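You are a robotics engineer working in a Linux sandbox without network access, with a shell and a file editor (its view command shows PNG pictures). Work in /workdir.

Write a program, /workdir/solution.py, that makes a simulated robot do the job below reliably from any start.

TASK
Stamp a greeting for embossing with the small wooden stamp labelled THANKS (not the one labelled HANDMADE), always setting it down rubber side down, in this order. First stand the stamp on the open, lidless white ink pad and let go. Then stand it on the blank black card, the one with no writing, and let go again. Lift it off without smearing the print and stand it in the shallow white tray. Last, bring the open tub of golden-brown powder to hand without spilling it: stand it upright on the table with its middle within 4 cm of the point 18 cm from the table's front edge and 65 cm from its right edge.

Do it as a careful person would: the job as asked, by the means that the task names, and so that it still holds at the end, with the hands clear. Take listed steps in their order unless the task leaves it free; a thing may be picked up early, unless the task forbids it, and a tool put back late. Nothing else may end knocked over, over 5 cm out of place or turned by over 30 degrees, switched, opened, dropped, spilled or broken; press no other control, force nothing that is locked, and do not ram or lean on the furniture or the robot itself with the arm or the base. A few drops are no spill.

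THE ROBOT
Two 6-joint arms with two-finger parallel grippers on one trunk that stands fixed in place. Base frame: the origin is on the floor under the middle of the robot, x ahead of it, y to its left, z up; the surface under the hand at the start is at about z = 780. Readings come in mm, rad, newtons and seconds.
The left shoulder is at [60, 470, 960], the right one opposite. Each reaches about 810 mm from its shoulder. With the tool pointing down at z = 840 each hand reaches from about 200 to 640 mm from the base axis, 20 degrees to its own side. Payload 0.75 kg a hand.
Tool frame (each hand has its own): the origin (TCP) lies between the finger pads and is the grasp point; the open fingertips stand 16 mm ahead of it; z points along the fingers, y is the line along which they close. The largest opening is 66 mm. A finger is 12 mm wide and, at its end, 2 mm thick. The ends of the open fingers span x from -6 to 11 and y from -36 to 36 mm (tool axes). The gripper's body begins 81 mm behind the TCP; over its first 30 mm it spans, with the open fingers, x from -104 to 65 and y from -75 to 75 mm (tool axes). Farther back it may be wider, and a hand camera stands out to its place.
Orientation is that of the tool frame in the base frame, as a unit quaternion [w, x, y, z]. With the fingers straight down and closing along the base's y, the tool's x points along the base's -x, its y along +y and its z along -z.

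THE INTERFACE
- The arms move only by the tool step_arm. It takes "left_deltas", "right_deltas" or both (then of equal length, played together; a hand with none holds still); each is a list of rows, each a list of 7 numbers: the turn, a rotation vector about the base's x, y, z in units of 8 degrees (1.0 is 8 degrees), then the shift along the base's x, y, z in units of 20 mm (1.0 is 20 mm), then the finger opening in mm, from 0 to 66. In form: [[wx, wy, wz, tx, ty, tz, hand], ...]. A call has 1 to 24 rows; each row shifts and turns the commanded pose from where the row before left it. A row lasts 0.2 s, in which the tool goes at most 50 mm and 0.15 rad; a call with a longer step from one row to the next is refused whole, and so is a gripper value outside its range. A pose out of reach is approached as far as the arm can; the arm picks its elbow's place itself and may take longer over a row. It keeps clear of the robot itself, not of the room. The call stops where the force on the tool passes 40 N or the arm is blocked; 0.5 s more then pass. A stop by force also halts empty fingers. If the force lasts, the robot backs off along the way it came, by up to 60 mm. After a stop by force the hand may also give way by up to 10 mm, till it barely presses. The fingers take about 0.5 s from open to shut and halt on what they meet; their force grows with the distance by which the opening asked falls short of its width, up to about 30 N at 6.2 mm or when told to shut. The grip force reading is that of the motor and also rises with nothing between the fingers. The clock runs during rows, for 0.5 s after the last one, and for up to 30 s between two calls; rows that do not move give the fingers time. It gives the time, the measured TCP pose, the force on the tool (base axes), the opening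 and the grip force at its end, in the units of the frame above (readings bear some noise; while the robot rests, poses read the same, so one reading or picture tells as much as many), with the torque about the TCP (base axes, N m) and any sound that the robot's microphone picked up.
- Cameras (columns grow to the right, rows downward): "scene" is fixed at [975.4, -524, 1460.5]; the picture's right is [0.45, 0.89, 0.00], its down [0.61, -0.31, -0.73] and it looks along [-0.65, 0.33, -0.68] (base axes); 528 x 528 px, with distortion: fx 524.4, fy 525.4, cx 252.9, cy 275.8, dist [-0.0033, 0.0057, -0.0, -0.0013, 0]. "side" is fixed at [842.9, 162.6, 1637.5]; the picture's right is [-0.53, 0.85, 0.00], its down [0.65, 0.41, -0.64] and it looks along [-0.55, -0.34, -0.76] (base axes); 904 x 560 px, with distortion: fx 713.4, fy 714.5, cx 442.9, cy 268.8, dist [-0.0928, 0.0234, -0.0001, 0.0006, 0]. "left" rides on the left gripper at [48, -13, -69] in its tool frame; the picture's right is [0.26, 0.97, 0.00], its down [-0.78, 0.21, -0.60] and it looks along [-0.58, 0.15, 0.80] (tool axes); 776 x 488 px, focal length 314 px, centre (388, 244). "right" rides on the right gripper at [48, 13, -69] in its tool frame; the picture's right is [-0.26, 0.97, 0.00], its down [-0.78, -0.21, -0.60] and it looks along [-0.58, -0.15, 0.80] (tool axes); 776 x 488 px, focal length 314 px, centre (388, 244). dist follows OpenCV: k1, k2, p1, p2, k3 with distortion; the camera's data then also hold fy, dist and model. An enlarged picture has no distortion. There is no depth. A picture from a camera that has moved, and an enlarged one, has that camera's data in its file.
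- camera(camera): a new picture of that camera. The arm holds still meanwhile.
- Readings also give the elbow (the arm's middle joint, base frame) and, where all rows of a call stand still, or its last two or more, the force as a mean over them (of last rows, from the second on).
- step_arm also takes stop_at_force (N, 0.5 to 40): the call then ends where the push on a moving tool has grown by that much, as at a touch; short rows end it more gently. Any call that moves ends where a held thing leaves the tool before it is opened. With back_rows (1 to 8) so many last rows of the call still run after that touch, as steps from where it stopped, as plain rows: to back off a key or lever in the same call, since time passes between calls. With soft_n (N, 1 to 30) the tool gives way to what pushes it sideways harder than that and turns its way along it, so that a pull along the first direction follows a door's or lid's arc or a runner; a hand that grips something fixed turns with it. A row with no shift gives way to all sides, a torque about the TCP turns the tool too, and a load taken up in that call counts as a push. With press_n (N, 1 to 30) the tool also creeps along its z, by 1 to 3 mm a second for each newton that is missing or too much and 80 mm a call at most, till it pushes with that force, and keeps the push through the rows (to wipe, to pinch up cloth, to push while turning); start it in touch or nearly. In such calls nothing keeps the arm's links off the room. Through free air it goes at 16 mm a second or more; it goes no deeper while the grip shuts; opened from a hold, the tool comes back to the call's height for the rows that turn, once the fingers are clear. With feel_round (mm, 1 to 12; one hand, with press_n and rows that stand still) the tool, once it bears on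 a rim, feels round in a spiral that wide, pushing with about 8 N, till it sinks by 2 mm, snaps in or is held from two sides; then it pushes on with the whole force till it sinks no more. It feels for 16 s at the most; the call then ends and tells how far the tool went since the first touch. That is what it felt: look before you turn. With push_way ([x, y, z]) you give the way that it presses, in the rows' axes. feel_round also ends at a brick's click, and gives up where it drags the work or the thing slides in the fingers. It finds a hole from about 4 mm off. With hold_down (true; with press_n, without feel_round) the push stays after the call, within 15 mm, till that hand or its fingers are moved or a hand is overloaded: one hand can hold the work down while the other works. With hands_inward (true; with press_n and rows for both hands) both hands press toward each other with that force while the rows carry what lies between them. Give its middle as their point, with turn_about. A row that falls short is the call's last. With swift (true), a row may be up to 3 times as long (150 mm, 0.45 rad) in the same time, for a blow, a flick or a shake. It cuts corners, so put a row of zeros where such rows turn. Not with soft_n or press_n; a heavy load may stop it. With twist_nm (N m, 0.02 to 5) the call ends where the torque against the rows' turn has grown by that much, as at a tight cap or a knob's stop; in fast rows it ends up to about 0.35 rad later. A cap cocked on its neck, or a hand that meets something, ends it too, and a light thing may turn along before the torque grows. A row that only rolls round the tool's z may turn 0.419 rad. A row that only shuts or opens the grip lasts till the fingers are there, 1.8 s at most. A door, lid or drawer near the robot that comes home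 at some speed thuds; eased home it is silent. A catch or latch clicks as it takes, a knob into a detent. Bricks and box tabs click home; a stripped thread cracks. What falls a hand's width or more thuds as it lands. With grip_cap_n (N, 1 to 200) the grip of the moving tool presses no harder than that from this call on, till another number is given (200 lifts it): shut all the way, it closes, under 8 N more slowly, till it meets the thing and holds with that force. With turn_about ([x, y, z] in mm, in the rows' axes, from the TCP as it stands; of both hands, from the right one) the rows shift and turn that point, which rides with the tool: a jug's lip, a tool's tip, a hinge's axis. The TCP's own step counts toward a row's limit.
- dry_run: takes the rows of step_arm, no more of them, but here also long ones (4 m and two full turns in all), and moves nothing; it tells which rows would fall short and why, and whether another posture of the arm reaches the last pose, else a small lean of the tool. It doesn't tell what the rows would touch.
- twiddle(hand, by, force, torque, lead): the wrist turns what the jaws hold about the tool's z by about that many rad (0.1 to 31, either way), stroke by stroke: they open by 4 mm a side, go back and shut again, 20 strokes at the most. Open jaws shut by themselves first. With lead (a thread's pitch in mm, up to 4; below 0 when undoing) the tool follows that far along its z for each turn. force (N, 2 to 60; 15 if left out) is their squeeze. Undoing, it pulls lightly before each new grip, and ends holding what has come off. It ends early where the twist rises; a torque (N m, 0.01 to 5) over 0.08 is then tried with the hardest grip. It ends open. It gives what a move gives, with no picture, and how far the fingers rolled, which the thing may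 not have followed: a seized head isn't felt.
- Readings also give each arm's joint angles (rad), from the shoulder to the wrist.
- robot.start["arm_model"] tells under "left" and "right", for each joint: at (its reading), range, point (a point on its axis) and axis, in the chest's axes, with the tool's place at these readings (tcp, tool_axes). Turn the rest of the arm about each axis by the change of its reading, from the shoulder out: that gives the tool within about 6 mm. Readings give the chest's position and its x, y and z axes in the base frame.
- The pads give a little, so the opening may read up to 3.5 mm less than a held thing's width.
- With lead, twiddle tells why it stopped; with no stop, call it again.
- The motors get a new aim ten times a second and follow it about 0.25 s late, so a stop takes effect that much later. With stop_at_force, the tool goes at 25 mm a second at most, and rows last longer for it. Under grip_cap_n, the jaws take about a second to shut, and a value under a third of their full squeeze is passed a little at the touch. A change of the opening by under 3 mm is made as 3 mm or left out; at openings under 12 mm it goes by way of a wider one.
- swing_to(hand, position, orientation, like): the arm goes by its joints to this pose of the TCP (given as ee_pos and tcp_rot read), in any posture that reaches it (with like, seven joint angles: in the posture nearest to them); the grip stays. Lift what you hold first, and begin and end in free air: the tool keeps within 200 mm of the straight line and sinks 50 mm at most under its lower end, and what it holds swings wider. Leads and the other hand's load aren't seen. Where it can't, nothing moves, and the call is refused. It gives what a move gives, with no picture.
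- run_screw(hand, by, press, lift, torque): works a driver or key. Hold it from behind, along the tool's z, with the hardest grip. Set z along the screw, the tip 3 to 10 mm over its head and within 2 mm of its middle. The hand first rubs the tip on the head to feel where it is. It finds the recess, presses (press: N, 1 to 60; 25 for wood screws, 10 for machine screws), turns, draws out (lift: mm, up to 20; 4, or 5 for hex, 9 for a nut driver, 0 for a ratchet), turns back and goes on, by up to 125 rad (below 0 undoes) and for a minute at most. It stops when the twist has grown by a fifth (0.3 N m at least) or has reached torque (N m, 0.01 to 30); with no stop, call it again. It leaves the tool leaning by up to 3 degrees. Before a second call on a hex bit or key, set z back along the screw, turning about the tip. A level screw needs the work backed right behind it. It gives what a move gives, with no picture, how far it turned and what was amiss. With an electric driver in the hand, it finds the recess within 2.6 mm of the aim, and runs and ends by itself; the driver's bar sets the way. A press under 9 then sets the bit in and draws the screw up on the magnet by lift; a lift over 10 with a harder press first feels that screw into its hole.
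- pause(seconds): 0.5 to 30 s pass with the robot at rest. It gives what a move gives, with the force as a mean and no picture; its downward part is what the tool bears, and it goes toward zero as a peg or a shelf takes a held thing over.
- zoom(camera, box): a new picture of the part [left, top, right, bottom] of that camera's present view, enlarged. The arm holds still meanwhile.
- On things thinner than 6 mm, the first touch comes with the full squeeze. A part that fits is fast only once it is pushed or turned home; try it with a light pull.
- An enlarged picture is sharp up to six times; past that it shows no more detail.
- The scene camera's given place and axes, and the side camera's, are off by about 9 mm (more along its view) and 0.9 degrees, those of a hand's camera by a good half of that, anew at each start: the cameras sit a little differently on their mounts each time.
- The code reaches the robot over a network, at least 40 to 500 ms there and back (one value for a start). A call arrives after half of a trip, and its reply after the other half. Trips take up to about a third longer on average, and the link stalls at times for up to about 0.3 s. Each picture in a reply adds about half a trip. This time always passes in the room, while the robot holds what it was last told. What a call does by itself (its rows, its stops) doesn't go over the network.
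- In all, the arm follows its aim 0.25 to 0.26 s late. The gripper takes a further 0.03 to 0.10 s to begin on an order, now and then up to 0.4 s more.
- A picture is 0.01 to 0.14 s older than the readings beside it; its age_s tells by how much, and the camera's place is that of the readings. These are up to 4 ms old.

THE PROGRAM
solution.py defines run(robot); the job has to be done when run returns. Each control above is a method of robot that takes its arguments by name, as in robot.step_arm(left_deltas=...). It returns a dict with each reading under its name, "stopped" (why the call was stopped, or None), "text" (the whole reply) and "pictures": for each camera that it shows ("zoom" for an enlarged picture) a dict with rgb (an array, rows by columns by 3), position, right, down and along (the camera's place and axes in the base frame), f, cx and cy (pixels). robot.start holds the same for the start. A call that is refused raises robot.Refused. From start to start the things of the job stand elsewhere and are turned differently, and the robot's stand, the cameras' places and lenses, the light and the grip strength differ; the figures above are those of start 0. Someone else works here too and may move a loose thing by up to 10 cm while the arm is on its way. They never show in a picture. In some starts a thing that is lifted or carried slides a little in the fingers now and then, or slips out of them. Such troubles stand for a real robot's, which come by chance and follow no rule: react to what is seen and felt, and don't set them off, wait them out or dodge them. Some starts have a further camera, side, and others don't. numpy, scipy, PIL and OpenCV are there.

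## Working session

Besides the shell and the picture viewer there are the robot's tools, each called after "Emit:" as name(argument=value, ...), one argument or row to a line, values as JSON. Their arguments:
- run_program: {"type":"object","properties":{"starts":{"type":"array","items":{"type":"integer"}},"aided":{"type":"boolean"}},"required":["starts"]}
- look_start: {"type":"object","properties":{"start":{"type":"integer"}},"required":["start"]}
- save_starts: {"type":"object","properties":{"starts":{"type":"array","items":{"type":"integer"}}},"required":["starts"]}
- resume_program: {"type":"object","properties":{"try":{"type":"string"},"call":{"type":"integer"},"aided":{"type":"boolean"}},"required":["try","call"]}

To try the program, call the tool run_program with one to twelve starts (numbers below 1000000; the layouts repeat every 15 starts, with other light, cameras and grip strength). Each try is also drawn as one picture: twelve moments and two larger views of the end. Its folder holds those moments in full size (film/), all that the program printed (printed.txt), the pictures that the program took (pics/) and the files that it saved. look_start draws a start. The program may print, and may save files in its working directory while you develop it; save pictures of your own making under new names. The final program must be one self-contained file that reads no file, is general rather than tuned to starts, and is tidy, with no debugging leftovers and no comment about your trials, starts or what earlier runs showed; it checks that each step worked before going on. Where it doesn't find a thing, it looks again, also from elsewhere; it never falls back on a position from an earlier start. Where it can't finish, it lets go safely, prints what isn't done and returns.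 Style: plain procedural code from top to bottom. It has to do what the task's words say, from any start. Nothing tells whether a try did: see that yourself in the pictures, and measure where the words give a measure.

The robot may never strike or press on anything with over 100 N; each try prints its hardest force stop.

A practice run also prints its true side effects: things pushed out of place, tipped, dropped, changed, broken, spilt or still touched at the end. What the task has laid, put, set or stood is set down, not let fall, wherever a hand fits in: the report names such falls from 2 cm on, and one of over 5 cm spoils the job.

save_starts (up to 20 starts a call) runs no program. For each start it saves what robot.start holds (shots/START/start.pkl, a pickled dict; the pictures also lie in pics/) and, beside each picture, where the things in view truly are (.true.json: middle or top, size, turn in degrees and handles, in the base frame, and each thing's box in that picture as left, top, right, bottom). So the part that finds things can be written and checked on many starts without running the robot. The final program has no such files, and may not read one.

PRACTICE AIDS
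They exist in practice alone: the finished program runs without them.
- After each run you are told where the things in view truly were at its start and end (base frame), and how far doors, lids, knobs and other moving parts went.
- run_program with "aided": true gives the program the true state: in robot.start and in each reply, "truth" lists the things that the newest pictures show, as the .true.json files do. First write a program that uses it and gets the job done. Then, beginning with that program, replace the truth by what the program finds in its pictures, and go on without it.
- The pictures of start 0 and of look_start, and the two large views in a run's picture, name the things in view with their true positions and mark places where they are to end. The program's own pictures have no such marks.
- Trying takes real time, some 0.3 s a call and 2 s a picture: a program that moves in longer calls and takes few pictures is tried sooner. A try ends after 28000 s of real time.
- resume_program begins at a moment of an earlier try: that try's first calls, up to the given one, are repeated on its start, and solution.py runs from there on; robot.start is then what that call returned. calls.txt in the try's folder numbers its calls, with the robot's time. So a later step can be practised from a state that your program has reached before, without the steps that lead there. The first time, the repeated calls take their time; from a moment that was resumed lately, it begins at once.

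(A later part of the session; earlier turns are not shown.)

```bash
cd /workdir && ls . dev src runs | head -100 && wc -l src/*.py && cat src/a_head.py src/b_geom.py
```

```text
.:
dev
m2.py
mont.py
pics
runs
shots
solution.py
src
src_v1
start0
summ.py

dev:
ba0.py
ba1.py
base.py
build.sh
cal.py
cardlog.py
col.py
cov.py
det.py
det2.py
e1.py
e2.py
e3.py
ev.py
fing.py
fitm.py
hull.py
lag.py
lib.py
meas.py
meas2.py
mont.py
mos.py
mos2.py
padv.py
plan.py
q1.py
r1.py
r2.py
rep.py
show.py
showlog.py
t1.py
t2.py
t3.py
tr.py
tubv.py
wrap.py
x_card.py

runs:
002_start0
003_start1
003_start2
003_start3
003_start8
004_start0
005_start4
006_start1
006_start10
006_start14
006_start20
006_start21
006_start22
006_start9
007_start1
008_start0
008_start4
009_start0
009_start4
010_start0
010_start4
011_start0
011_start4
012_start1
012_start11
012_start2
012_start3
012_start5
012_start6
012_start7
012_start9

src:
a_head.py
b_geom.py
c_cam.py
d_see.py
e_act.py
   83 src/a_head.py
  288 src/b_geom.py
  208 src/c_cam.py
  243 src/d_see.py
  516 src/e_act.py
 1338 total
"""Ink the THANKS stamp, print the black card, lay the stamp in the tray, fetch the powder.

The hand cameras first survey the table. Those pictures also calibrate the arms:
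the fingertips fix each camera on its hand, and the wood grain, matched from
picture to picture, gives the offsets of the joints. Every grasp and every
setting down is then aimed from close by and checked afterwards.

Lengths are in mm and angles in rad. A pose is a pair (position, rotation matrix).
"""
from types import SimpleNamespace

import cv2
import numpy as np
from scipy.ndimage import map_coordinates
from scipy.optimize import least_squares, minimize

DEG = np.pi / 180
UP = np.array([0.0, 0.0, 1.0])
TABLE_Z = 780.0
WORK_MIDDLE, WORK_SPAN = (500.0, -100.0), (340.0, 560.0)
GOAL_FROM_FRONT, GOAL_FROM_RIGHT, GOAL_RADIUS = 180.0, 650.0, 40.0

# The gripper: its full opening and that for the tub's wall, and the middle of the fingers' end edge in tool axes.
WIDE_OPEN, PINCH_OPENING = 66.0, 28.0
TIP = np.array([3.7, 0.0, 14.9])
# Outline edges of a finger (end, back, front); y counts outward from half the opening.
FINGER_EDGES = np.array([[[7.12, -0.24, 14.9], [0.36, -0.24, 14.9]],
                         [[-1.83, -0.06, 12.9], [-9.78, 2.05, -10.1]],
                         [[9.03, 2.62, 12.9], [13.13, 11.11, -7.1]]])
FINGER_HULL = np.array([[10, -1.5, 16.5], [-3, -1.5, 16.5], [10, 3, 16.5], [-3, 3, 16.5],
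                        [17, 1, -22], [-16, 1, -22], [17, 19, -22], [-16, 19, -22],
                        [29, 4, -60], [-30, 4, -60], [29, 38, -60], [-30, 38, -60]], float)
# Outer corners of the hand's camera and body.
HAND_CORNERS = np.array([[70, -35, -54], [70, 35, -54], [60, -35, -92], [60, 35, -92], [70, 0, -54],
                         [-104, -40, -81], [-104, 40, -81], [-104, 0, -81], [0, -75, -81], [0, 75, -81]], float)

# The arms: dead travel of each joint's friction, its least step, and how far the wrist may be sent.
JOINT_PLAY = np.array([7.0, 26.0, 13.0, 8.0, 8.0, 6.0]) / 1000
JOINT_STEP = np.array([0.8, 1.0, 1.5, 2.5, 2.5, 3.0]) / 1000
MAX_REACH = 582.0
PARK = {"left": (330.0, 420.0, 1020.0), "right": (330.0, -480.0, 1020.0)}
# Viewpoints of the survey: x, y, z, heading and outward tilt (degrees).
SURVEY = {"right": [(320, -480, 1030, -10, -27), (390, -640, 1030, -45, -10), (340, -800, 1000, -70, -15),
                    (400, -600, 910, -70, 0), (400, -430, 890, 30, 10), (540, -400, 1020, 10, 5),
                    (520, -230, 1000, 20, 10), (370, -160, 1010, 15, -20), (310, -230, 1010, 5, -27),
                    (400, -130, 1000, 70, 0), (380, -100, 900, 50, 20), (400, -230, 890, -20, 0)],
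          "left": [(320, 330, 1030, 0, -27), (440, 250, 1020, -10, -10), (310, 90, 990, -20, -22),
                   (400, 100, 1000, -80, 0), (390, -30, 910, -55, 25), (340, 40, 900, -20, 5),
                   (420, 200, 900, -60, 0)]}
# Where to aim the camera about a thing's last place, one after the other.
SEARCH_SHIFTS = [(0, 0), (-80, 0), (80, 0), (0, -110), (0, 110), (-90, -110), (-90, 110), (100, -110), (100, 110), (170, 0)]
# The planning cost of a place from which the stamp cannot be taken on.
DEAD_END = 25.0

# The things. Each has its own axes: x along its length, z up, the origin in the middle of its top.
STAMP_SIZE, STAMP_HEIGHT = (50.0, 28.0), 26.0
TUB_RIM, TUB_CORNER, TUB_HEIGHT = (100.0, 67.0), 12.0, 42.0
# For each thing: outline, height of its top and of the face to stand the stamp on, and the size of that face.
THINGS = {"stamp": SimpleNamespace(size=STAMP_SIZE, top=STAMP_HEIGHT),
          "pad": SimpleNamespace(size=(98.0, 68.0), top=15.0, floor=15.0, room=(77.0, 47.0)),
          "card": SimpleNamespace(size=(82.0, 66.0), top=0.4, floor=0.4, room=(82.0, 66.0)),
          "tray": SimpleNamespace(size=(189.0, 140.0), top=21.0, floor=3.0, room=(135.0, 88.0)),
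          "tub": SimpleNamespace(size=(110.0, 126.0), top=TUB_HEIGHT)}
OBSTACLES = ("pad", "tray", "tub")
# How they look from above: a height, and zones (colour, least share of it, outline, hole) that must all fit.
LOOKS = {"pad": (11.0, [("blank", 0.6, (70, 41), None), ("white", 0.5, (94, 64), (70, 41)),
                        ("cool", 0.1, (94, 64), (80, 50)), ("not white", 0.5, (122, 92), (102, 72))]),
         "card": (0.0, [("black", 0.5, (79, 63), None), ("not black", 0.5, (103, 87), (85, 69))]),
         "tray": (19.0, [("white", 0.5, (183, 134), None), ("white", 0.5, (183, 134), (160, 110)),
                         ("not white", 0.5, (215, 166), (193, 144))]),
         "tub": (30.0, [("powder", 0.4, (88, 55), None), ("not powder", 0.5, (124, 90), (98, 65)),
                        ("red", 0.05, (50, 122), (60, 90))])}
# The outlines of the letters T, H, A (with its hole), N, K and S on the label, as x, y in tenths of a mm.
LETTERS = [[-116, 46, -158, 46, -158, 29, -146, 29, -146, -46, -127, -46, -127, 29, -116, 29],
           [-110, 46, -110, -46, -91, -46, -91, -5, -82, -5, -82, -46, -62, -46, -62, 46, -82, 46, -82, 13,
            -91, 13, -91, 46],
           [-47, 46, -56, -46, -38, -46, -37, -31, -26, -31, -24, -46, -6, -46, -15, 46],
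           [-31, 30, -27, -16, -35, -16],
           [1, 46, 1, -46, 20, -46, 20, -3, 29, -46, 48, -46, 48, 46, 30, 46, 29, 6, 21, 46],
           [57, 46, 57, -46, 76, -46, 76, -4, 87, -46, 106, -46, 93, 3, 104, 46, 85, 46, 76, 12, 76, 46],
           [128, 48, 118, 45, 112, 40, 108, 33, 108, 21, 113, 7, 134, -14, 136, -27, 132, -30, 127, -28,
            126, -12, 108, -12, 108, -27, 115, -42, 124, -46, 136, -47, 145, -44, 150, -39, 154, -27,
            154, -13, 149, -1, 129, 19, 126, 27, 128, 31, 133, 31, 135, 20, 153, 20, 152, 35, 147, 43, 138, 47]]

# ---------------------------------------------------------------- geometry

def turn(vector):
    return cv2.Rodrigues(np.asarray(vector, float))[0]


def turn_vector(rotation):
    angle = np.arccos(np.clip((np.trace(rotation) - 1) / 2, -1, 1))
    skew = (rotation - rotation.T)[[2, 0, 1], [1, 2, 0]] / 2
    return skew / max(np.sinc(angle / np.pi), 1e-9)


def about_z(angle):
    c, s = np.cos(angle), np.sin(angle)
    return np.array([[c, -s, 0], [s, c, 0], [0, 0, 1.0]])


def about_y(angle):
    c, s = np.cos(angle), np.sin(angle)
    return np.array([[c, 0, s], [0, 1.0, 0], [-s, 0, c]])


def about_x(angle):
    c, s = np.cos(angle), np.sin(angle)
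    return np.array([[1.0, 0, 0], [0, c, -s], [0, s, c]])


def wrap(angle, period=2 * np.pi):
    return (angle + period / 2) % period - period / 2


def compose(a, b):
    return a[0] + a[1] @ b[0], a[1] @ b[1]


def inverse(pose):
    return -pose[1].T @ pose[0], pose[1].T


def placed(pose, points):
    return pose[0] + points @ pose[1].T


def raised(pose, height):
    return pose[0] + height * UP, pose[1]


def backed(pose, distance):
    return pose[0] - distance * pose[1][:, 2], pose[1]


def hand_rotation(heading, tilt=0.0):
    """Fingers down, closing across the heading, their tips swung out along it by tilt."""
    return about_z(heading) @ about_y(np.pi - tilt)


def heading_of(rotation):
    return np.arctan2(-rotation[0, 1], rotation[1, 1])


def lean_of(rotation):
    return np.arccos(np.clip(rotation[2, 2], -1, 1))


def box_points(size, z_range):
    return np.array([[x * size[0] / 2, y * size[1] / 2, z] for x in (-1, 1) for y in (-1, 1) for z in z_range])


def outline_distance(x, y, size, corner=0.0):
    """Signed distance from a rounded rectangle about the origin; below zero inside."""
    dx, dy = np.abs(x) - size[0] / 2 + corner, np.abs(y) - size[1] / 2 + corner
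    return np.hypot(np.maximum(dx, 0), np.maximum(dy, 0)) + np.minimum(np.maximum(dx, dy), 0) - corner


def ramp(value, zero_at, one_at):
    return np.clip((value - zero_at) / (one_at - zero_at), 0, 1)


# ---------------------------------------------------------------- the arms

def forward(arm, q):
    upper = about_z(q[0]) @ about_y(q[1])
    fore = upper @ about_y(q[2])
    tool = fore @ about_z(q[3]) @ about_y(q[4]) @ about_z(q[5])
    return arm.shoulder + np.c_[upper[:, 2], fore[:, 2], tool[:, 2]] @ arm.links, tool


def joints(arm, pose):
    """Waist, shoulder, elbow and the three wrist angles for a pose, with the elbow up."""
    upper, fore, hand = arm.links
    wrist = pose[0] - hand * pose[1][:, 2] - arm.shoulder
    bend = np.arccos(np.clip((wrist @ wrist - upper ** 2 - fore ** 2) / (2 * upper * fore), -1, 1))
    waist = np.arctan2(wrist[1], wrist[0])
    lean = np.arctan2(np.hypot(*wrist[:2]), wrist[2]) - np.arctan2(fore * np.sin(bend), upper + fore * np.cos(bend))
    rest = (about_z(waist) @ about_y(lean + bend)).T @ pose[1]
    return np.array([waist, lean, bend, np.arctan2(rest[1, 2], rest[0, 2]), lean_of(rest),
                     np.arctan2(rest[2, 1], -rest[2, 0])])


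def true_pose(arm, q):
    position, rotation = forward(arm, q + arm.offsets[:6])
    return position + arm.offsets[6:], rotation


def joints_for(arm, pose):
    return joints(arm, (pose[0] - arm.offsets[6:], pose[1])) - arm.offsets[:6]


def read_pose(reply, side):
    w, *axis = reply[side + "_tcp_rot"]
    length = np.linalg.norm(axis)
    return np.array(reply[side + "_ee_pos"], float), turn(np.array(axis) / length * 2 * np.arctan2(length, w))


def camera_pose(picture):
    u, _, v = np.linalg.svd(np.c_[picture["right"], picture["down"], picture["along"]])
    return np.array(picture["position"], float), u @ v


def finger_hulls(opening):
    return [(FINGER_HULL + [0, opening / 2, 0]) * [1, sign, 1] for sign in (-1, 1)]


def new_arm(robot, side):
    start, model = robot.start, robot.start["arm_model"][side]
    chain = np.array([model["point"][1], model["point"][3], model["point"][5], model["tcp"]])
    pose = read_pose(start, side)
    mount = compose(inverse(pose), camera_pose(start["pictures"][side]))
    arm = SimpleNamespace(robot=robot, side=side, shoulder=chain[0] + start["chest position"],
                          links=np.linalg.norm(np.diff(chain, axis=0), axis=1), offsets=np.zeros(9),
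                          given_mount=mount, mount=mount, wood=None, load=None, grip=WIDE_OPEN,
                          width=start[side + "_gripper_width"], lag=np.array([-JOINT_PLAY, JOINT_PLAY]) / 2)
    arm.q = joints(arm, pose)
    arm.aim = arm.q.copy()
    return arm


def hand_pose(arm):
    return true_pose(arm, arm.q)


def strain(arm, pose):
    """How awkward a pose is for the arm; infinite where it should not be sent."""
    wrist = pose[0] - arm.links[2] * pose[1][:, 2] - arm.shoulder - arm.offsets[6:]
    reach = np.linalg.norm(wrist)
    q = np.abs(joints_for(arm, pose))
    heading = abs(heading_of(pose[1]))
    if not 230 < reach < MAX_REACH or q[3] > 1.5 or not 0.3 < q[4] < 2.05 or q[5] > 2.7 or heading > 125 * DEG:
        return np.inf
    return 3 * ramp(reach, 545, MAX_REACH) ** 2 + 2 * ramp(q[4], 0.6, 0.3) + 2 * ramp(heading, 80 * DEG, 125 * DEG)


def send(arm, aims):
    """Play the joint aims as one row each. False if the robot stopped on the way."""
    rows, last = [], forward(arm, arm.aim)
    for aim in aims:
        pose = forward(arm, aim)
        shift, spin = pose[0] - last[0], turn_vector(pose[1] @ last[1].T)
        parts = int(max(np.linalg.norm(shift) / 48, np.linalg.norm(spin) / 0.145)) + 1
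        rows += [[*(spin / parts / (8 * DEG)).tolist(), *(shift / parts / 20).tolist(), float(arm.grip)]] * parts
        last = pose
    for first in range(0, len(rows), 24):
        reply = arm.robot.step_arm(**{arm.side + "_deltas": rows[first:first + 24]})
        arm.q = joints(arm, read_pose(reply, arm.side))
        arm.width = reply[arm.side + "_gripper_width"]
        if reply["stopped"]:
            arm.aim = arm.q - arm.lag.mean(axis=0)
            return False
    arm.aim = aims[-1]
    return True


def follow(arm, path, learn=True):
    """Lead the joints along a path, each aimed ahead by the lag that its friction causes."""
    aims, aim, anchor, way = [], arm.aim, arm.q, np.zeros(6)
    for q in path:
        moving = np.abs(q - anchor) > JOINT_STEP
        way = np.where(moving, np.sign(q - anchor), way)
        anchor = np.where(moving, q, anchor)
        aim = np.where(way == 0, aim, q - np.where(way > 0, *arm.lag))
        aims.append(aim)
    if not send(arm, aims + [aim] * 2):
        return False
    if learn:
        arm.lag += 0.7 * np.clip(arm.q - path[-1], -0.015, 0.015) * (way != 0) * np.where([way > 0, way < 0], 1, 0.5)
        play = np.clip(arm.lag[1] - arm.lag[0], 0.5 * JOINT_PLAY, 1.6 * JOINT_PLAY)
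        arm.lag = np.where(way < 0, [arm.lag[1] - play, arm.lag[1]], [arm.lag[0], arm.lag[0] + play])
    return True


def between(arm, start, end, share):
    """A pose on the way: the wrist goes straight as seen from above and the hand turns past 'ahead'."""
    swing = heading_of(end[1]) - heading_of(start[1])
    rest = turn_vector(about_z(-swing) @ end[1] @ start[1].T)
    rotation = about_z(share * swing) @ turn(share * rest) @ start[1]
    bulge = arm.links[2] * (rotation[:, 2] - (1 - share) * start[1][:, 2] - share * end[1][:, 2])
    return (1 - share) * start[0] + share * end[0] + bulge * [1, 1, 0], rotation


def gap(start, end):
    """Distance and angle between two poses."""
    swing = heading_of(end[1]) - heading_of(start[1])
    rest = turn_vector(about_z(-swing) @ end[1] @ start[1].T)
    return np.linalg.norm(end[0] - start[0]), np.hypot(swing, np.linalg.norm(rest))


def glide(arm, pose, pace=30.0):
    """One move to a pose, at pace mm a row. False if the robot stopped."""
    start = hand_pose(arm)
    distance, angle = gap(start, pose)
    count = int(max(distance, angle * 270) / pace) + 1
    return follow(arm, [joints_for(arm, between(arm, start, pose, (k + 1) / count)) for k in range(count)])


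def settle(arm, pose, within=2.0, pace=10.0, tries=5):
    """Go to a pose and correct until the hand is there. False if it stays clearly off."""
    for attempt in range(tries):
        distance, angle = gap(hand_pose(arm), pose)
        if distance < within and angle < within * DEG:
            return True
        if (attempt > 2 and distance > within + 8) or not glide(arm, pose, pace):
            return False
    return gap(hand_pose(arm), pose)[0] < within + 2


def shoulder_turn(arm, drop):
    """The change of the joints that lowers the hand by the shoulder alone, so that it keeps its line."""
    return np.array([0, drop / np.hypot(*(hand_pose(arm)[0] - arm.shoulder)[:2]), 0, 0, 0, 0])


def swung(arm, pose, height):
    """A pose moved up along the arc on which the shoulder alone lifts the hand."""
    outward = (pose[0] - arm.shoulder) * [1, 1, 0]
    return pose[0] + height * (UP + outward * (arm.shoulder[2] - pose[0][2]) / (outward @ outward)), pose[1]


def nod(arm, z):
    """Send the hand to a height by the shoulder alone. False if the robot stopped."""
    drop = hand_pose(arm)[0][2] - z
    count = int(abs(drop) / 3) + 1
    return follow(arm, [arm.q + shoulder_turn(arm, drop * (k + 1) / count) for k in range(count)], learn=False)


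def relax(arm):
    """Aim the joints where they are, so that the hand pushes on nothing."""
    send(arm, [arm.q - arm.lag.mean(axis=0)])


def set_grip(arm, opening):
    arm.grip = opening
    send(arm, [arm.aim])


def travel(arm, pose):
    """Take the hand to a pose, well above all things while it goes sideways. False if it keeps being stopped."""
    over = TABLE_Z + 100
    for _ in range(3):
        here = hand_pose(arm)
        distance, angle = gap((here[0] * [1, 1, 0], here[1]), (pose[0] * [1, 1, 0], pose[1]))
        stops = [pose]
        if distance > 25 or angle > 15 * DEG:
            stops = ([raised(here, over - here[0][2])] * int(here[0][2] < over - 10)
                     + [raised(pose, over - pose[0][2])] * int(pose[0][2] < over - 10) + stops)
        if all(glide(arm, stop) for stop in stops):
            return True
    return False


def park(arm):
    pose = np.array(PARK[arm.side]), hand_rotation(0)
    if gap(hand_pose(arm), pose)[0] > 40:
        travel(arm, pose)


def viewpoint(arm, point):
    """The easiest pose from which the hand's camera has a point in clear view, and its cost."""
    distance, slant = (220, 20 * DEG) if arm.load is None else (175, 9 * DEG)
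    sight = about_y(-slant) @ [0, -arm.mount[0][1] / 120, 1]
    bearing, now = np.arctan2(*(point - arm.shoulder)[1::-1]), heading_of(hand_pose(arm)[1])
    best = np.inf, None
    for heading in bearing + np.arange(-40, 41, 20) * DEG:
        for tilt in np.arange(-30, 41, 10) * DEG:
            rotation = hand_rotation(heading, tilt)
            pose = point - rotation @ (arm.mount[0] + distance * sight), rotation
            cost = strain(arm, pose) + 4 * (tilt + 5 * DEG) ** 2 + 0.3 * abs(heading - now)
            best = min(best, (cost, pose), key=lambda option: option[0])
    return best
```

```bash
cd /workdir && cat src/c_cam.py
```

```text
# ---------------------------------------------------------------- pictures and calibration

def snap(arm):
    """A view from the hand's camera."""
    picture = arm.robot.camera(camera=arm.side)["pictures"][arm.side]
    lens = np.array([[picture["f"], 0, picture["cx"] - 0.5], [0, picture["f"], picture["cy"] - 0.5], [0, 0, 1]])
    arm.q = joints(arm, compose(camera_pose(picture), inverse(arm.given_mount)))
    return SimpleNamespace(arm=arm, rgb=np.asarray(picture["rgb"], np.uint8), lens=lens, q=arm.q,
                           width=arm.width, load=arm.load)


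def eye(view):
    return compose(true_pose(view.arm, view.q), view.arm.mount)


def project(lens, camera, points):
    local = (points - camera[0]) @ camera[1]
    return (local / np.maximum(local[..., 2:], 1.0)) @ lens[:2].T


def onto_level(lens, camera, pixels, z):
    rays = np.c_[pixels, np.ones(len(pixels))] @ np.linalg.inv(lens).T @ camera[1].T
    return camera[0] + rays * ((z - camera[0][2]) / np.minimum(rays[:, 2:], -1e-3))


def free_part(view):
    """1 where a picture shows the room, 0 where the fingers or the stamp are in the way."""
    free = np.ones(view.rgb.shape[:2], np.float32)
    hulls = finger_hulls(view.width)
    if view.load is not None:
        hulls.append(placed(view.load, box_points(np.add(STAMP_SIZE, 4), (-STAMP_HEIGHT - 1, 1))))
    for hull in hulls:
        corners = project(view.lens, view.arm.mount, hull).clip(-20000, 20000)
        cv2.fillConvexPoly(free, cv2.convexHull(corners.round().astype(np.int32)), 0)
    return free


def flatten(view, image, corner, step, shape, slant=3.0):
    """An image of the view laid flat at the corner's height (columns along x, rows along y), and where it holds."""
    position, rotation = eye(view)
    warp = view.lens @ rotation.T @ np.c_[[step, 0, 0], [0, step, 0], corner - position]
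    flags = cv2.INTER_LINEAR | cv2.WARP_INVERSE_MAP
    flat = cv2.warpPerspective(image, warp, shape[::-1], flags=flags)
    seen = cv2.warpPerspective(free_part(view), warp, shape[::-1], flags=flags) > 0.99
    rows, columns = np.ogrid[:shape[0], :shape[1]]
    away = np.hypot(corner[0] + columns * step - position[0], corner[1] + rows * step - position[1])
    ahead = warp[2, 0] * columns + warp[2, 1] * rows + warp[2, 2] > 0
    return flat, seen & ahead & (away < slant * (position[2] - corner[2]))


def wood_colour(views):
    """The colour that most of the table shows in these views."""
    samples = []
    for view in views:
        flat, seen = flatten(view, view.rgb, np.array([300.0, -900.0, TABLE_Z]), 6.0, (240, 34), slant=1.5)
        samples.append(flat[seen].astype(float))
    samples = np.concatenate(samples)
    samples = samples[samples[:, 0] > 1.1 * samples[:, 2] + 3]
    return np.median(samples[samples[:, 0] > 0.6 * np.percentile(samples[:, 0], 80)], axis=0)


def tones(view):
    """Lightness, warmth and redness as against the table's wood (on a log scale), and overexposure."""
    smooth = cv2.GaussianBlur(view.rgb.astype(np.float32), (0, 0), 1.0)
    red, green, blue = cv2.split(np.log((smooth + 8) / (view.arm.wood + 8).astype(np.float32)))
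    return np.dstack([green, red - blue, red - green, ramp(smooth[..., 0], 244, 252)])


def calibrate_mount(arm, views):
    """Fix the camera on its hand from the outline of the fingers. False if they are not made out."""
    backdrop = np.sort([view.rgb[..., 0] for view in views], axis=0)[-2].astype(float)
    lens = views[0].lens
    edges = np.array([(FINGER_EDGES + [0, views[0].width / 2, 0]) * [1, sign, 1] for sign in (-1, 1)])

    def mount(x):
        return arm.given_mount[0] + x[:3], turn(x[3:]) @ arm.given_mount[1]

    def outline(x):
        ends = project(lens, mount(x), edges)
        normals = (ends[:, :, 1] - ends[:, :, 0])[..., ::-1] * [1, -1]
        outward = np.sum(normals * (ends.mean(axis=2) - ends.mean(axis=(1, 2))[:, None]), axis=2, keepdims=True)
        normals *= np.sign(outward) / np.linalg.norm(normals, axis=2, keepdims=True)
        shares = np.linspace(0, 1, 12)[:, None]
        points = ends[:, :, :1] * (1 - shares) + ends[:, :, 1:] * shares
        return points.reshape(-1, 2), np.repeat(normals.reshape(-1, 2), 12, axis=0)

    def misfit(x, found, good):
        points, normals = outline(x)
        return np.r_[np.sum((found - points) * normals, axis=1)[good], x[:3] / 50, x[3:] / (1.0 * DEG)]

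    x = np.zeros(6)
    for span in (55, 35, 20, 10, 5, 4):
        points, normals = outline(x)
        steps = np.arange(span, -span, -0.25)
        line = points[:, None] + steps[:, None] * normals[:, None]
        values = map_coordinates(backdrop, [line[..., 1], line[..., 0]], order=1, mode="nearest")
        light, dark = np.median(values[:, :6], axis=1), np.percentile(values, 15, axis=1)
        first = np.argmax(values < (light + dark)[:, None] / 2, axis=1)
        good = (first > 0) & (light > 1.6 * dark + 10)
        before, after = np.take_along_axis(values, np.c_[first - 1, first], axis=1).T
        depth = steps[first] + 0.25 * ((light + dark) / 2 - after) / np.maximum(before - after, 1e-3)
        found = points + depth[:, None] * normals
        x = least_squares(misfit, x, args=(found, good), loss="soft_l1", f_scale=span / 8, x_scale="jac").x
    if np.sum(np.abs(misfit(x, found, good)[:-6]) < 1.0) < 50:
        return False
    arm.mount = mount(x)
    return True


def grain_features(view):
    """Distinct spots of the table's wood: their pixels, rough places and descriptors."""
    position = eye(view)[0]
    step = np.clip((position[2] - TABLE_Z) / 300, 0.8, 1.1)
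    corner, shape = np.array([170.0, position[1] - 380, TABLE_Z]), (int(760 / step), int(480 / step))
    flat, seen = flatten(view, tones(view), corner, step, shape, slant=1.7)
    light, warm = flat[..., 0], flat[..., 1]
    weight = (seen & (light > -0.6) & (np.abs(cv2.GaussianBlur(warm, (0, 0), 3)) < 0.13)).astype(np.float32)
    mean = cv2.GaussianBlur(light * weight, (0, 0), 7) / (cv2.GaussianBlur(weight, (0, 0), 7) + 1e-6)
    grain = (light - mean) * weight
    grain /= np.sqrt(cv2.GaussianBlur(grain ** 2, (0, 0), 10) + 0.008 ** 2)
    grey = np.clip(128 + 45 * grain, 0, 255).astype(np.uint8)
    sift = cv2.SIFT_create(nfeatures=2500, contrastThreshold=0.01, edgeThreshold=20)
    spots = sift.detect(grey, cv2.erode(weight, np.ones((9, 9))).astype(np.uint8))
    spots = [cv2.KeyPoint(*spot.pt, spot.size, 0, 0, spot.octave) for spot in {s.pt: s for s in spots}.values()]
    if len(spots) < 30:
        return None
    spots, descriptors = sift.compute(grey, spots)
    places = corner + np.c_[[spot.pt for spot in spots], np.zeros(len(spots))] * step
    return project(view.lens, eye(view), places), places[:, :2].astype(np.float32), descriptors


def match_grain(a, b, radius):
    """The pixels of spots that two views share, or None."""
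    unlike = (a[2] ** 2).sum(axis=1)[:, None] + (b[2] ** 2).sum(axis=1) - 2 * a[2] @ b[2].T
    apart = np.maximum(np.abs(a[1][:, :1] - b[1][:, 0]), np.abs(a[1][:, 1:] - b[1][:, 1]))
    unlike[apart > radius] = np.inf
    best, second = np.partition(unlike, 1, axis=1)[:, :2].T
    mine = np.flatnonzero((best < 0.6 * second) & np.isfinite(second))
    theirs = unlike[mine].argmin(axis=1)
    if len(mine) < 12:
        return None
    agree = cv2.findHomography(a[1][mine], b[1][theirs], cv2.RANSAC, 2.0)[1]
    if agree is None or agree.sum() < 12:
        return None
    keep = np.flatnonzero(agree)
    keep = keep[::len(keep) // 60 + 1]
    return a[0][mine[keep]], b[0][theirs[keep]]


def calibrate_joints(arms, views, radius):
    """Fit the joints' offsets so that all views agree on the table top; gives the mismatch that is left."""
    features = [grain_features(view) for view in views]
    pairs = []
    for i, a in enumerate(features):
        for j, b in enumerate(features[:i]):
            if a and b and np.linalg.norm(a[1].mean(axis=0) - b[1].mean(axis=0)) < 380:
                shared = match_grain(a, b, radius)
                pairs += [(i, j, *shared)] if shared else []
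    if any(sum(views[i].arm is arm for i, *_ in pairs) < 3 for arm in arms):
        return np.inf
    spread = np.tile([0.7 * DEG, 0.7 * DEG, 0.7 * DEG, 3 * DEG, 3 * DEG, 3 * DEG, 4, 4, 4], len(arms))

    def mismatch(x):
        for arm, offsets in zip(arms, (x * spread).reshape(len(arms), -1)):
            arm.offsets = offsets
        cameras = [eye(view) for view in views]
        return np.concatenate([(onto_level(views[i].lens, cameras[i], mine, TABLE_Z)
                                - onto_level(views[j].lens, cameras[j], theirs, TABLE_Z))[:, :2].ravel()
                               for i, j, mine, theirs in pairs])

    x = np.concatenate([arm.offsets for arm in arms]) / spread
    for scale in (8.0, 2.0, 0.7):
        x = least_squares(lambda x: np.r_[mismatch(x), np.repeat(x / 4, 30)], x, loss="cauchy", f_scale=scale,
                          max_nfev=12).x
    return np.median(np.abs(mismatch(x)))


def use(arms, arm):
    """Get the other hand out of this one's way."""
    for other in arms:
        if other is not arm:
            park(other)


def survey(arms, round_number):
    """Views of the whole table from both hands; each round looks from slightly different places."""
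    views = []
    for arm in arms:
        use(arms, arm)
        set_grip(arm, WIDE_OPEN)
        for x, y, z, heading, tilt in SURVEY[arm.side]:
            place = np.array([x, y, z]) + round_number * np.array([-15, -np.sign(y) * 15, -10])
            pose = place, hand_rotation((heading + 12 * round_number) * DEG, tilt * DEG)
            if strain(arm, pose) < np.inf and travel(arm, pose):
                views.append(snap(arm))
    return views


def calibrate(arms, views):
    """Calibrate cameras and joints on the views of a survey. False if they do not come to agree."""
    for arm in arms:
        own = [view for view in views if view.arm is arm]
        if len(own) < 4 or not calibrate_mount(arm, own):
            return False
        arm.wood = wood_colour(own)
    calibrate_joints(arms, views, 70)
    return calibrate_joints(arms, views, 15) < 1.5
```

```bash
cd /workdir && cat src/d_see.py
```

```text
# ---------------------------------------------------------------- finding things

def colour_share(colour, tone):
    """How well these tones match a colour, from 0 to 1."""
    light, warm, red, burnt = cv2.split(tone)
    if colour.startswith("not "):
        return 1 - colour_share(colour[4:], tone)
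    if colour == "black":
        return ramp(light, -0.8, -1.1) * ramp(red, 0.25, 0.1)
    if colour == "wood":
        return ramp(np.abs(warm - 0.03), 0.18, 0.12) * ramp(light, -0.55, -0.3)
    if colour == "table":
        return ramp(np.abs(warm), 0.14, 0.06) * ramp(light, -0.45, -0.15)
    if colour == "powder":
        return ramp(warm, 0.04, 0.11) * ramp(red, 0.3, 0.2) * ramp(light, -0.15, -0.3) * ramp(light, -1.3, -1.0)
    if colour == "red":
        return ramp(red, 0.2, 0.4)
    white = ramp(warm, -0.09, -0.17) * ramp(light, -0.8, -0.55)
    if colour == "blank":
        return white * ramp(cv2.dilate(light, np.ones((5, 5))) - light, 0.25, 0.12)
    return white * (ramp(warm, -0.24, -0.29) * (1 - burnt) if colour == "cool" else 1)


def chart(views, colours, corner, step, shape):
    """Maps of colours as seen from above, merged over the views, and where they hold."""
    sums, weights = np.zeros((len(colours), *shape), np.float32), np.zeros(shape, np.float32)
    rows, columns = np.ogrid[:shape[0], :shape[1]]
    for view in views:
        flat, seen = flatten(view, tones(view), corner, step, shape, slant=2.0)
        x, y, z = corner - eye(view)[0]
        weight = seen * (z ** 2 / (z ** 2 + (x + step * columns) ** 2 + (y + step * rows) ** 2)) ** 3
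        sums += [weight * colour_share(colour, flat) for colour in colours]
        weights += weight
    return sums / np.maximum(weights, 1e-6), (weights > 0).astype(np.float32)


def best_place(name, views, near, radius):
    """The place about a point that looks most like a thing: its pose, how well it fits and how much of it shows."""
    height, zones = LOOKS[name]
    step = 2.0
    half = int(np.hypot(*np.max([zone[2] for zone in zones], axis=0)) / 2 / step) + 1
    inner = (np.broadcast_to(radius, 2) / step).astype(int)
    corner = np.r_[near[:2] - (inner + half) * step, TABLE_Z + height]
    maps, seen = chart(views, [zone[0] for zone in zones], corner, step, tuple(2 * (inner + half)[::-1] + 1))
    maps = [(shares - zone[1]) / (1 - zone[1]) * seen for shares, zone in zip(maps, zones)]
    y, x = np.mgrid[-half:half + 1, -half:half + 1] * step

    def stencils(angle):
        u, v = x * np.cos(angle) + y * np.sin(angle), y * np.cos(angle) - x * np.sin(angle)
        for _, _, outline, hole in zones:
            zone = ramp(outline_distance(u, v, outline, outline[1] / 10), 1, -1)
            zone *= ramp(outline_distance(u, v, hole, hole[1] / 10), -1, 1) if hole else 1
            yield (zone / zone.sum()).astype(np.float32)

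    def score(layers, angle, window=np.s_[:, :]):
        parts = [cv2.matchTemplate(layer[window], stencil, cv2.TM_CCORR) for layer, stencil in zip(layers, stencils(angle))]
        return np.prod(np.maximum(parts, 1e-3), axis=0) ** (1 / len(parts))

    angles = np.arange(0, 180, 7.5) * DEG
    scores = np.array([score(maps, angle) for angle in angles])
    k, row, column = np.unravel_index(scores.argmax(), scores.shape)
    row, column = max(row - 2, 0), max(column - 2, 0)
    window = np.s_[row:row + 2 * half + 5, column:column + 2 * half + 5]
    angles = angles[k] + np.arange(-6, 7) * DEG
    scores = np.array([score(maps, angle, window) for angle in angles])
    k, down, across = np.unravel_index(scores.argmax(), scores.shape)
    shown = score([seen] * len(zones), angles[k], window)[down, across]
    place = corner[:2] + (np.array([column + across, row + down]) + half) * step
    return (np.r_[place, TABLE_Z + THINGS[name].top], about_z(angles[k])), scores.max() / shown, shown


def find_goal(views):
    """Where the tub is to stand, measured from the table's front and right edges; None if they are not seen."""
    step, shape, corner = 2.0, (600, 400), np.array([0.0, -1300.0, TABLE_Z])
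    (table,), seen = chart(views, ["table"], corner, step, shape)
    rows, columns = np.nonzero(seen)
    places, values = corner[:2] + np.c_[columns, rows] * step, table[rows, columns]

    def edge(chosen, angles):
        best = (0.0, None, None)
        for angle in angles:
            normal = np.array([np.cos(angle), np.sin(angle)])
            along = places[chosen] @ normal
            cells = ((along - along.min()) / step).astype(int)
            counts = np.convolve(np.bincount(cells), np.ones(5), "valid")
            means = np.convolve(np.bincount(cells, values[chosen]), np.ones(5), "valid") / np.maximum(counts, 1)
            rise = (means[5:] - means[:-5]) * ramp(np.minimum(counts[5:], counts[:-5]), 100, 350)
            if rise.max() > best[0]:
                best = rise.max(), normal, along.min() + (rise.argmax() + 5) * step
        return best

    rise, ahead, front = edge((places[:, 1] > -950) & (places[:, 0] < 450), np.arange(-15, 15.1, 0.5) * DEG)
    if rise < 0.3:
        return None
    depth = places @ ahead - front
    square = np.arctan2(ahead[1], ahead[0]) + np.arange(88, 92.1, 0.5) * DEG
    rise, leftward, right = edge((depth > 20) & (depth < 260) & (places[:, 1] < -600), square)
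    if rise < 0.3:
        return None
    return np.r_[np.linalg.solve([ahead, leftward], [front + GOAL_FROM_FRONT, right + GOAL_FROM_RIGHT]), TABLE_Z]


def label_image(step, blur):
    """The label's middle, 38 by 18 mm, ink as 1; columns along x, rows along y."""
    fine = np.zeros((180, 380), np.uint8)
    cv2.fillPoly(fine, [np.reshape(letter, (-1, 2)).astype(np.int32) * 2 + [379, 179] for letter in LETTERS], 255, shift=1)
    fine = cv2.GaussianBlur(fine.astype(np.float32) / 255, (0, 0), 10 * blur)
    return cv2.resize(fine, (round(38 / step), round(18 / step)), interpolation=cv2.INTER_AREA)


def ink_image(view, pose, blur):
    """How much darker the picture is than its surroundings, smoothed over so many mm at the distance of a pose."""
    scale = view.lens[0, 0] / np.linalg.norm(pose[0] - eye(view)[0])
    green = cv2.GaussianBlur(view.rgb[..., 1], (0, 0), 0.5)
    paper = cv2.morphologyEx(green, cv2.MORPH_CLOSE, np.ones((2 * int(5 * scale) + 1,) * 2, np.uint8))
    ink = 1 - (view.rgb[..., 1] + np.float32(4)) / (cv2.GaussianBlur(paper, (0, 0), scale) + np.float32(4))
    return cv2.GaussianBlur(ink, (0, 0), max(blur * scale, 0.3))


def match_label(view, poses):
    """The best match with THANKS within 10 mm of any of these poses, in their planes: its likeness and pose."""
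    camera, template, ink = eye(view), label_image(1.0, 0.7), ink_image(view, poses[0], 0.6)
    shape = np.array(template.shape[::-1]) + 20
    best = -1.0, poses[0]
    for pose in poses:
        position, rotation = compose(inverse(camera), pose)
        if -position @ rotation[:, 2] < 0.15 * np.linalg.norm(position):
            continue
        warp = view.lens @ np.c_[rotation[:, :2], position - rotation[:, :2] @ (shape - 1) / 2]
        flat = cv2.warpPerspective(ink, warp, tuple(shape), flags=cv2.INTER_LINEAR | cv2.WARP_INVERSE_MAP)
        _, likeness, _, shift = cv2.minMaxLoc(cv2.matchTemplate(flat, template, cv2.TM_CCOEFF_NORMED))
        if likeness > best[0]:
            best = likeness, (placed(pose, np.array([shift[0] - 10, shift[1] - 10, 0])), pose[1])
    return best


def fit_label(view, pose):
    """The stamp's exact pose from its label, starting near it: the likeness with THANKS and the pose."""
    camera, x = eye(view), np.zeros(6)
    rows, columns = np.mgrid[:45, :95].reshape(2, -1)
    points = np.c_[columns - 47, rows - 22, 0 * rows] * 0.4

    def moved(x):
        return compose(pose, (x[:3], turn(x[3:] * DEG)))

    def standard(values):
        return (values - values.mean()) / (values.std() + 1e-6)

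    def misfit(x, ink, template):
        pixels = project(view.lens, camera, placed(moved(x), points))
        values = map_coordinates(ink, pixels.T[::-1], float, order=1, mode="nearest")
        return np.r_[standard(values) - template, x * [0, 0, 0.3, 0.1, 0.1, 0]]

    for blur in (1.0, 0.35):
        template = standard(label_image(0.4, blur).ravel())
        fit = least_squares(misfit, x, args=(ink_image(view, pose, blur), template), max_nfev=25)
        x = fit.x
    return 1 - np.mean(fit.fun[:-6] ** 2) / 2, moved(x)


def find_stamp(views, near, radius, fallen=False):
    """The label about a point that is most like THANKS, on an upright or a fallen stamp: its likeness and pose."""
    height, tips = STAMP_HEIGHT + 4, [np.eye(3)]
    if fallen:
        height, tips = 22, [about_x(a * DEG) for a in (-90, -40, 40, 90)] + [about_y(a * DEG) for a in (-25, 25)]
    rotations = [about_z(angle) @ tip for tip in tips for angle in np.arange(0, 360, 7.5) * DEG]
    reach = np.broadcast_to(radius, 2) + 30.0
    corner, best = np.r_[near[:2] - reach, TABLE_Z + height], (0.0, None)
    for view in views:
        flat, seen = flatten(view, tones(view), corner, 2.0, tuple(reach[::-1].astype(int)), slant=1.6)
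        light = np.where(seen, flat[..., 0], 0)
        ink = cv2.morphologyEx(light, cv2.MORPH_BLACKHAT, np.ones((9, 9)))
        spots = cv2.GaussianBlur(np.minimum(ink, 0.8), (0, 0), 3)
        spots *= ramp(cv2.GaussianBlur(colour_share("wood", flat) * seen, (0, 0), 5), 0.2, 0.5)
        rows, columns = np.nonzero((spots == cv2.dilate(spots, np.ones((9, 9)))) & (spots > 0.1))
        for k in np.argsort(-spots[rows, columns])[:8]:
            place = corner + [2 * columns[k], 2 * rows[k], 0]
            likeness, pose = match_label(view, [(place, rotation) for rotation in rotations])
            if likeness > 0.65:
                for flip in (0, np.pi):
                    best = max(best, fit_label(view, (pose[0], pose[1] @ about_z(flip))), key=lambda fit: fit[0])
    return best


def fit_rim(view, pose, heights=TABLE_Z + TUB_HEIGHT + np.arange(-4, 13)):
    """The tub's exact pose from the bright line of its rim, starting near it; None if the rim is not made out."""
    step, half, span = 0.5, 124, 32
    y, x = np.mgrid[-half:half + 1, -half:half + 1] * step
    lines = {}
    for angle in heading_of(pose[1]) + np.arange(-8, 8.1, 1) * DEG:
        u, v = x * np.cos(angle) + y * np.sin(angle), y * np.cos(angle) - x * np.sin(angle)
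        line = ramp(np.abs(outline_distance(u, v, TUB_RIM, TUB_CORNER)), 1.0, 0.2).astype(np.float32)
        lines[angle] = line / line.sum()
    scale = view.lens[0, 0] / np.linalg.norm(pose[0] - eye(view)[0])
    light = np.log(cv2.GaussianBlur(view.rgb[..., 2].astype(np.float32), (0, 0), 0.35 * scale) + 25)
    best = 0.12, None
    for z in heights:
        flat, seen = flatten(view, light, np.r_[pose[0][:2] - (half + span) * step, z], step, (2 * (half + span) + 1,) * 2)
        ridges = np.minimum(cv2.morphologyEx(flat, cv2.MORPH_TOPHAT, np.ones((7, 7))) / 0.15, 1)
        ridges = cv2.GaussianBlur((ridges - 0.4) * seen, (0, 0), 0.8)
        for angle, line in lines.items():
            _, share, _, shift = cv2.minMaxLoc(cv2.matchTemplate(ridges, line, cv2.TM_CCORR))
            if share > best[0]:
                best = share, (np.r_[pose[0][:2] + (np.array(shift) - span) * step, z], about_z(angle))
    dbg('rim', best[0], best[1] and best[1][0])  #D
    return best[1]


def levelled(pose):
    """A pose without its lean, if that is too small to be real."""
    return pose if lean_of(pose[1]) > 6 * DEG else (pose[0], about_z(np.arctan2(pose[1][1, 0], pose[1][0, 0])))


def read_stamp(view, pose):
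    """The stamp's exact pose if the view shows it close to this one or a little lower, else None."""
    guesses = [(pose[0] - drop * UP, pose[1] @ about_z(angle * DEG)) for drop in (0, 3, 6, 10, 14) for angle in range(-21, 22, 7)]
    likeness, pose = fit_label(view, match_label(view, guesses)[1])
    dbg('label', likeness, pose[0], heading_of(pose[1]) / DEG, lean_of(pose[1]) / DEG)  #D
    return pose if likeness > 0.87 else None


def find(name, views, near, radius):
    """A thing's pose if the views show it plainly about a point, else None."""
    if name == "stamp":
        for fallen in (False, True):
            likeness, pose = find_stamp(views, near, radius, fallen)
            dbg('find', name, fallen, likeness, pose and (pose[0], heading_of(pose[1]) / DEG, lean_of(pose[1]) / DEG))  #D
            if likeness > 0.92:
                return levelled(pose)
        return None
    pose, fit, shown = best_place(name, views, near, radius)
    dbg('find', name, fit, shown, pose[0], heading_of(pose[1]) / DEG)  #D
    return pose if fit > 0.68 and shown > 0.55 else None


def find_bare_places(views, goal):
    """Points in the front part of the table with nothing on it near them."""
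    step, corner = 5.0, np.array([goal[0] - GOAL_FROM_FRONT, -550.0, TABLE_Z])
    (table,), _ = chart(views, ["table"], corner, step, (170, 60))
    rows, columns = np.nonzero(cv2.blur(table, (17, 17), borderType=cv2.BORDER_CONSTANT)[10::10, 10::10] > 0.75)
    return corner + np.c_[columns + 1, rows + 1, 0 * rows] * 10 * step
```

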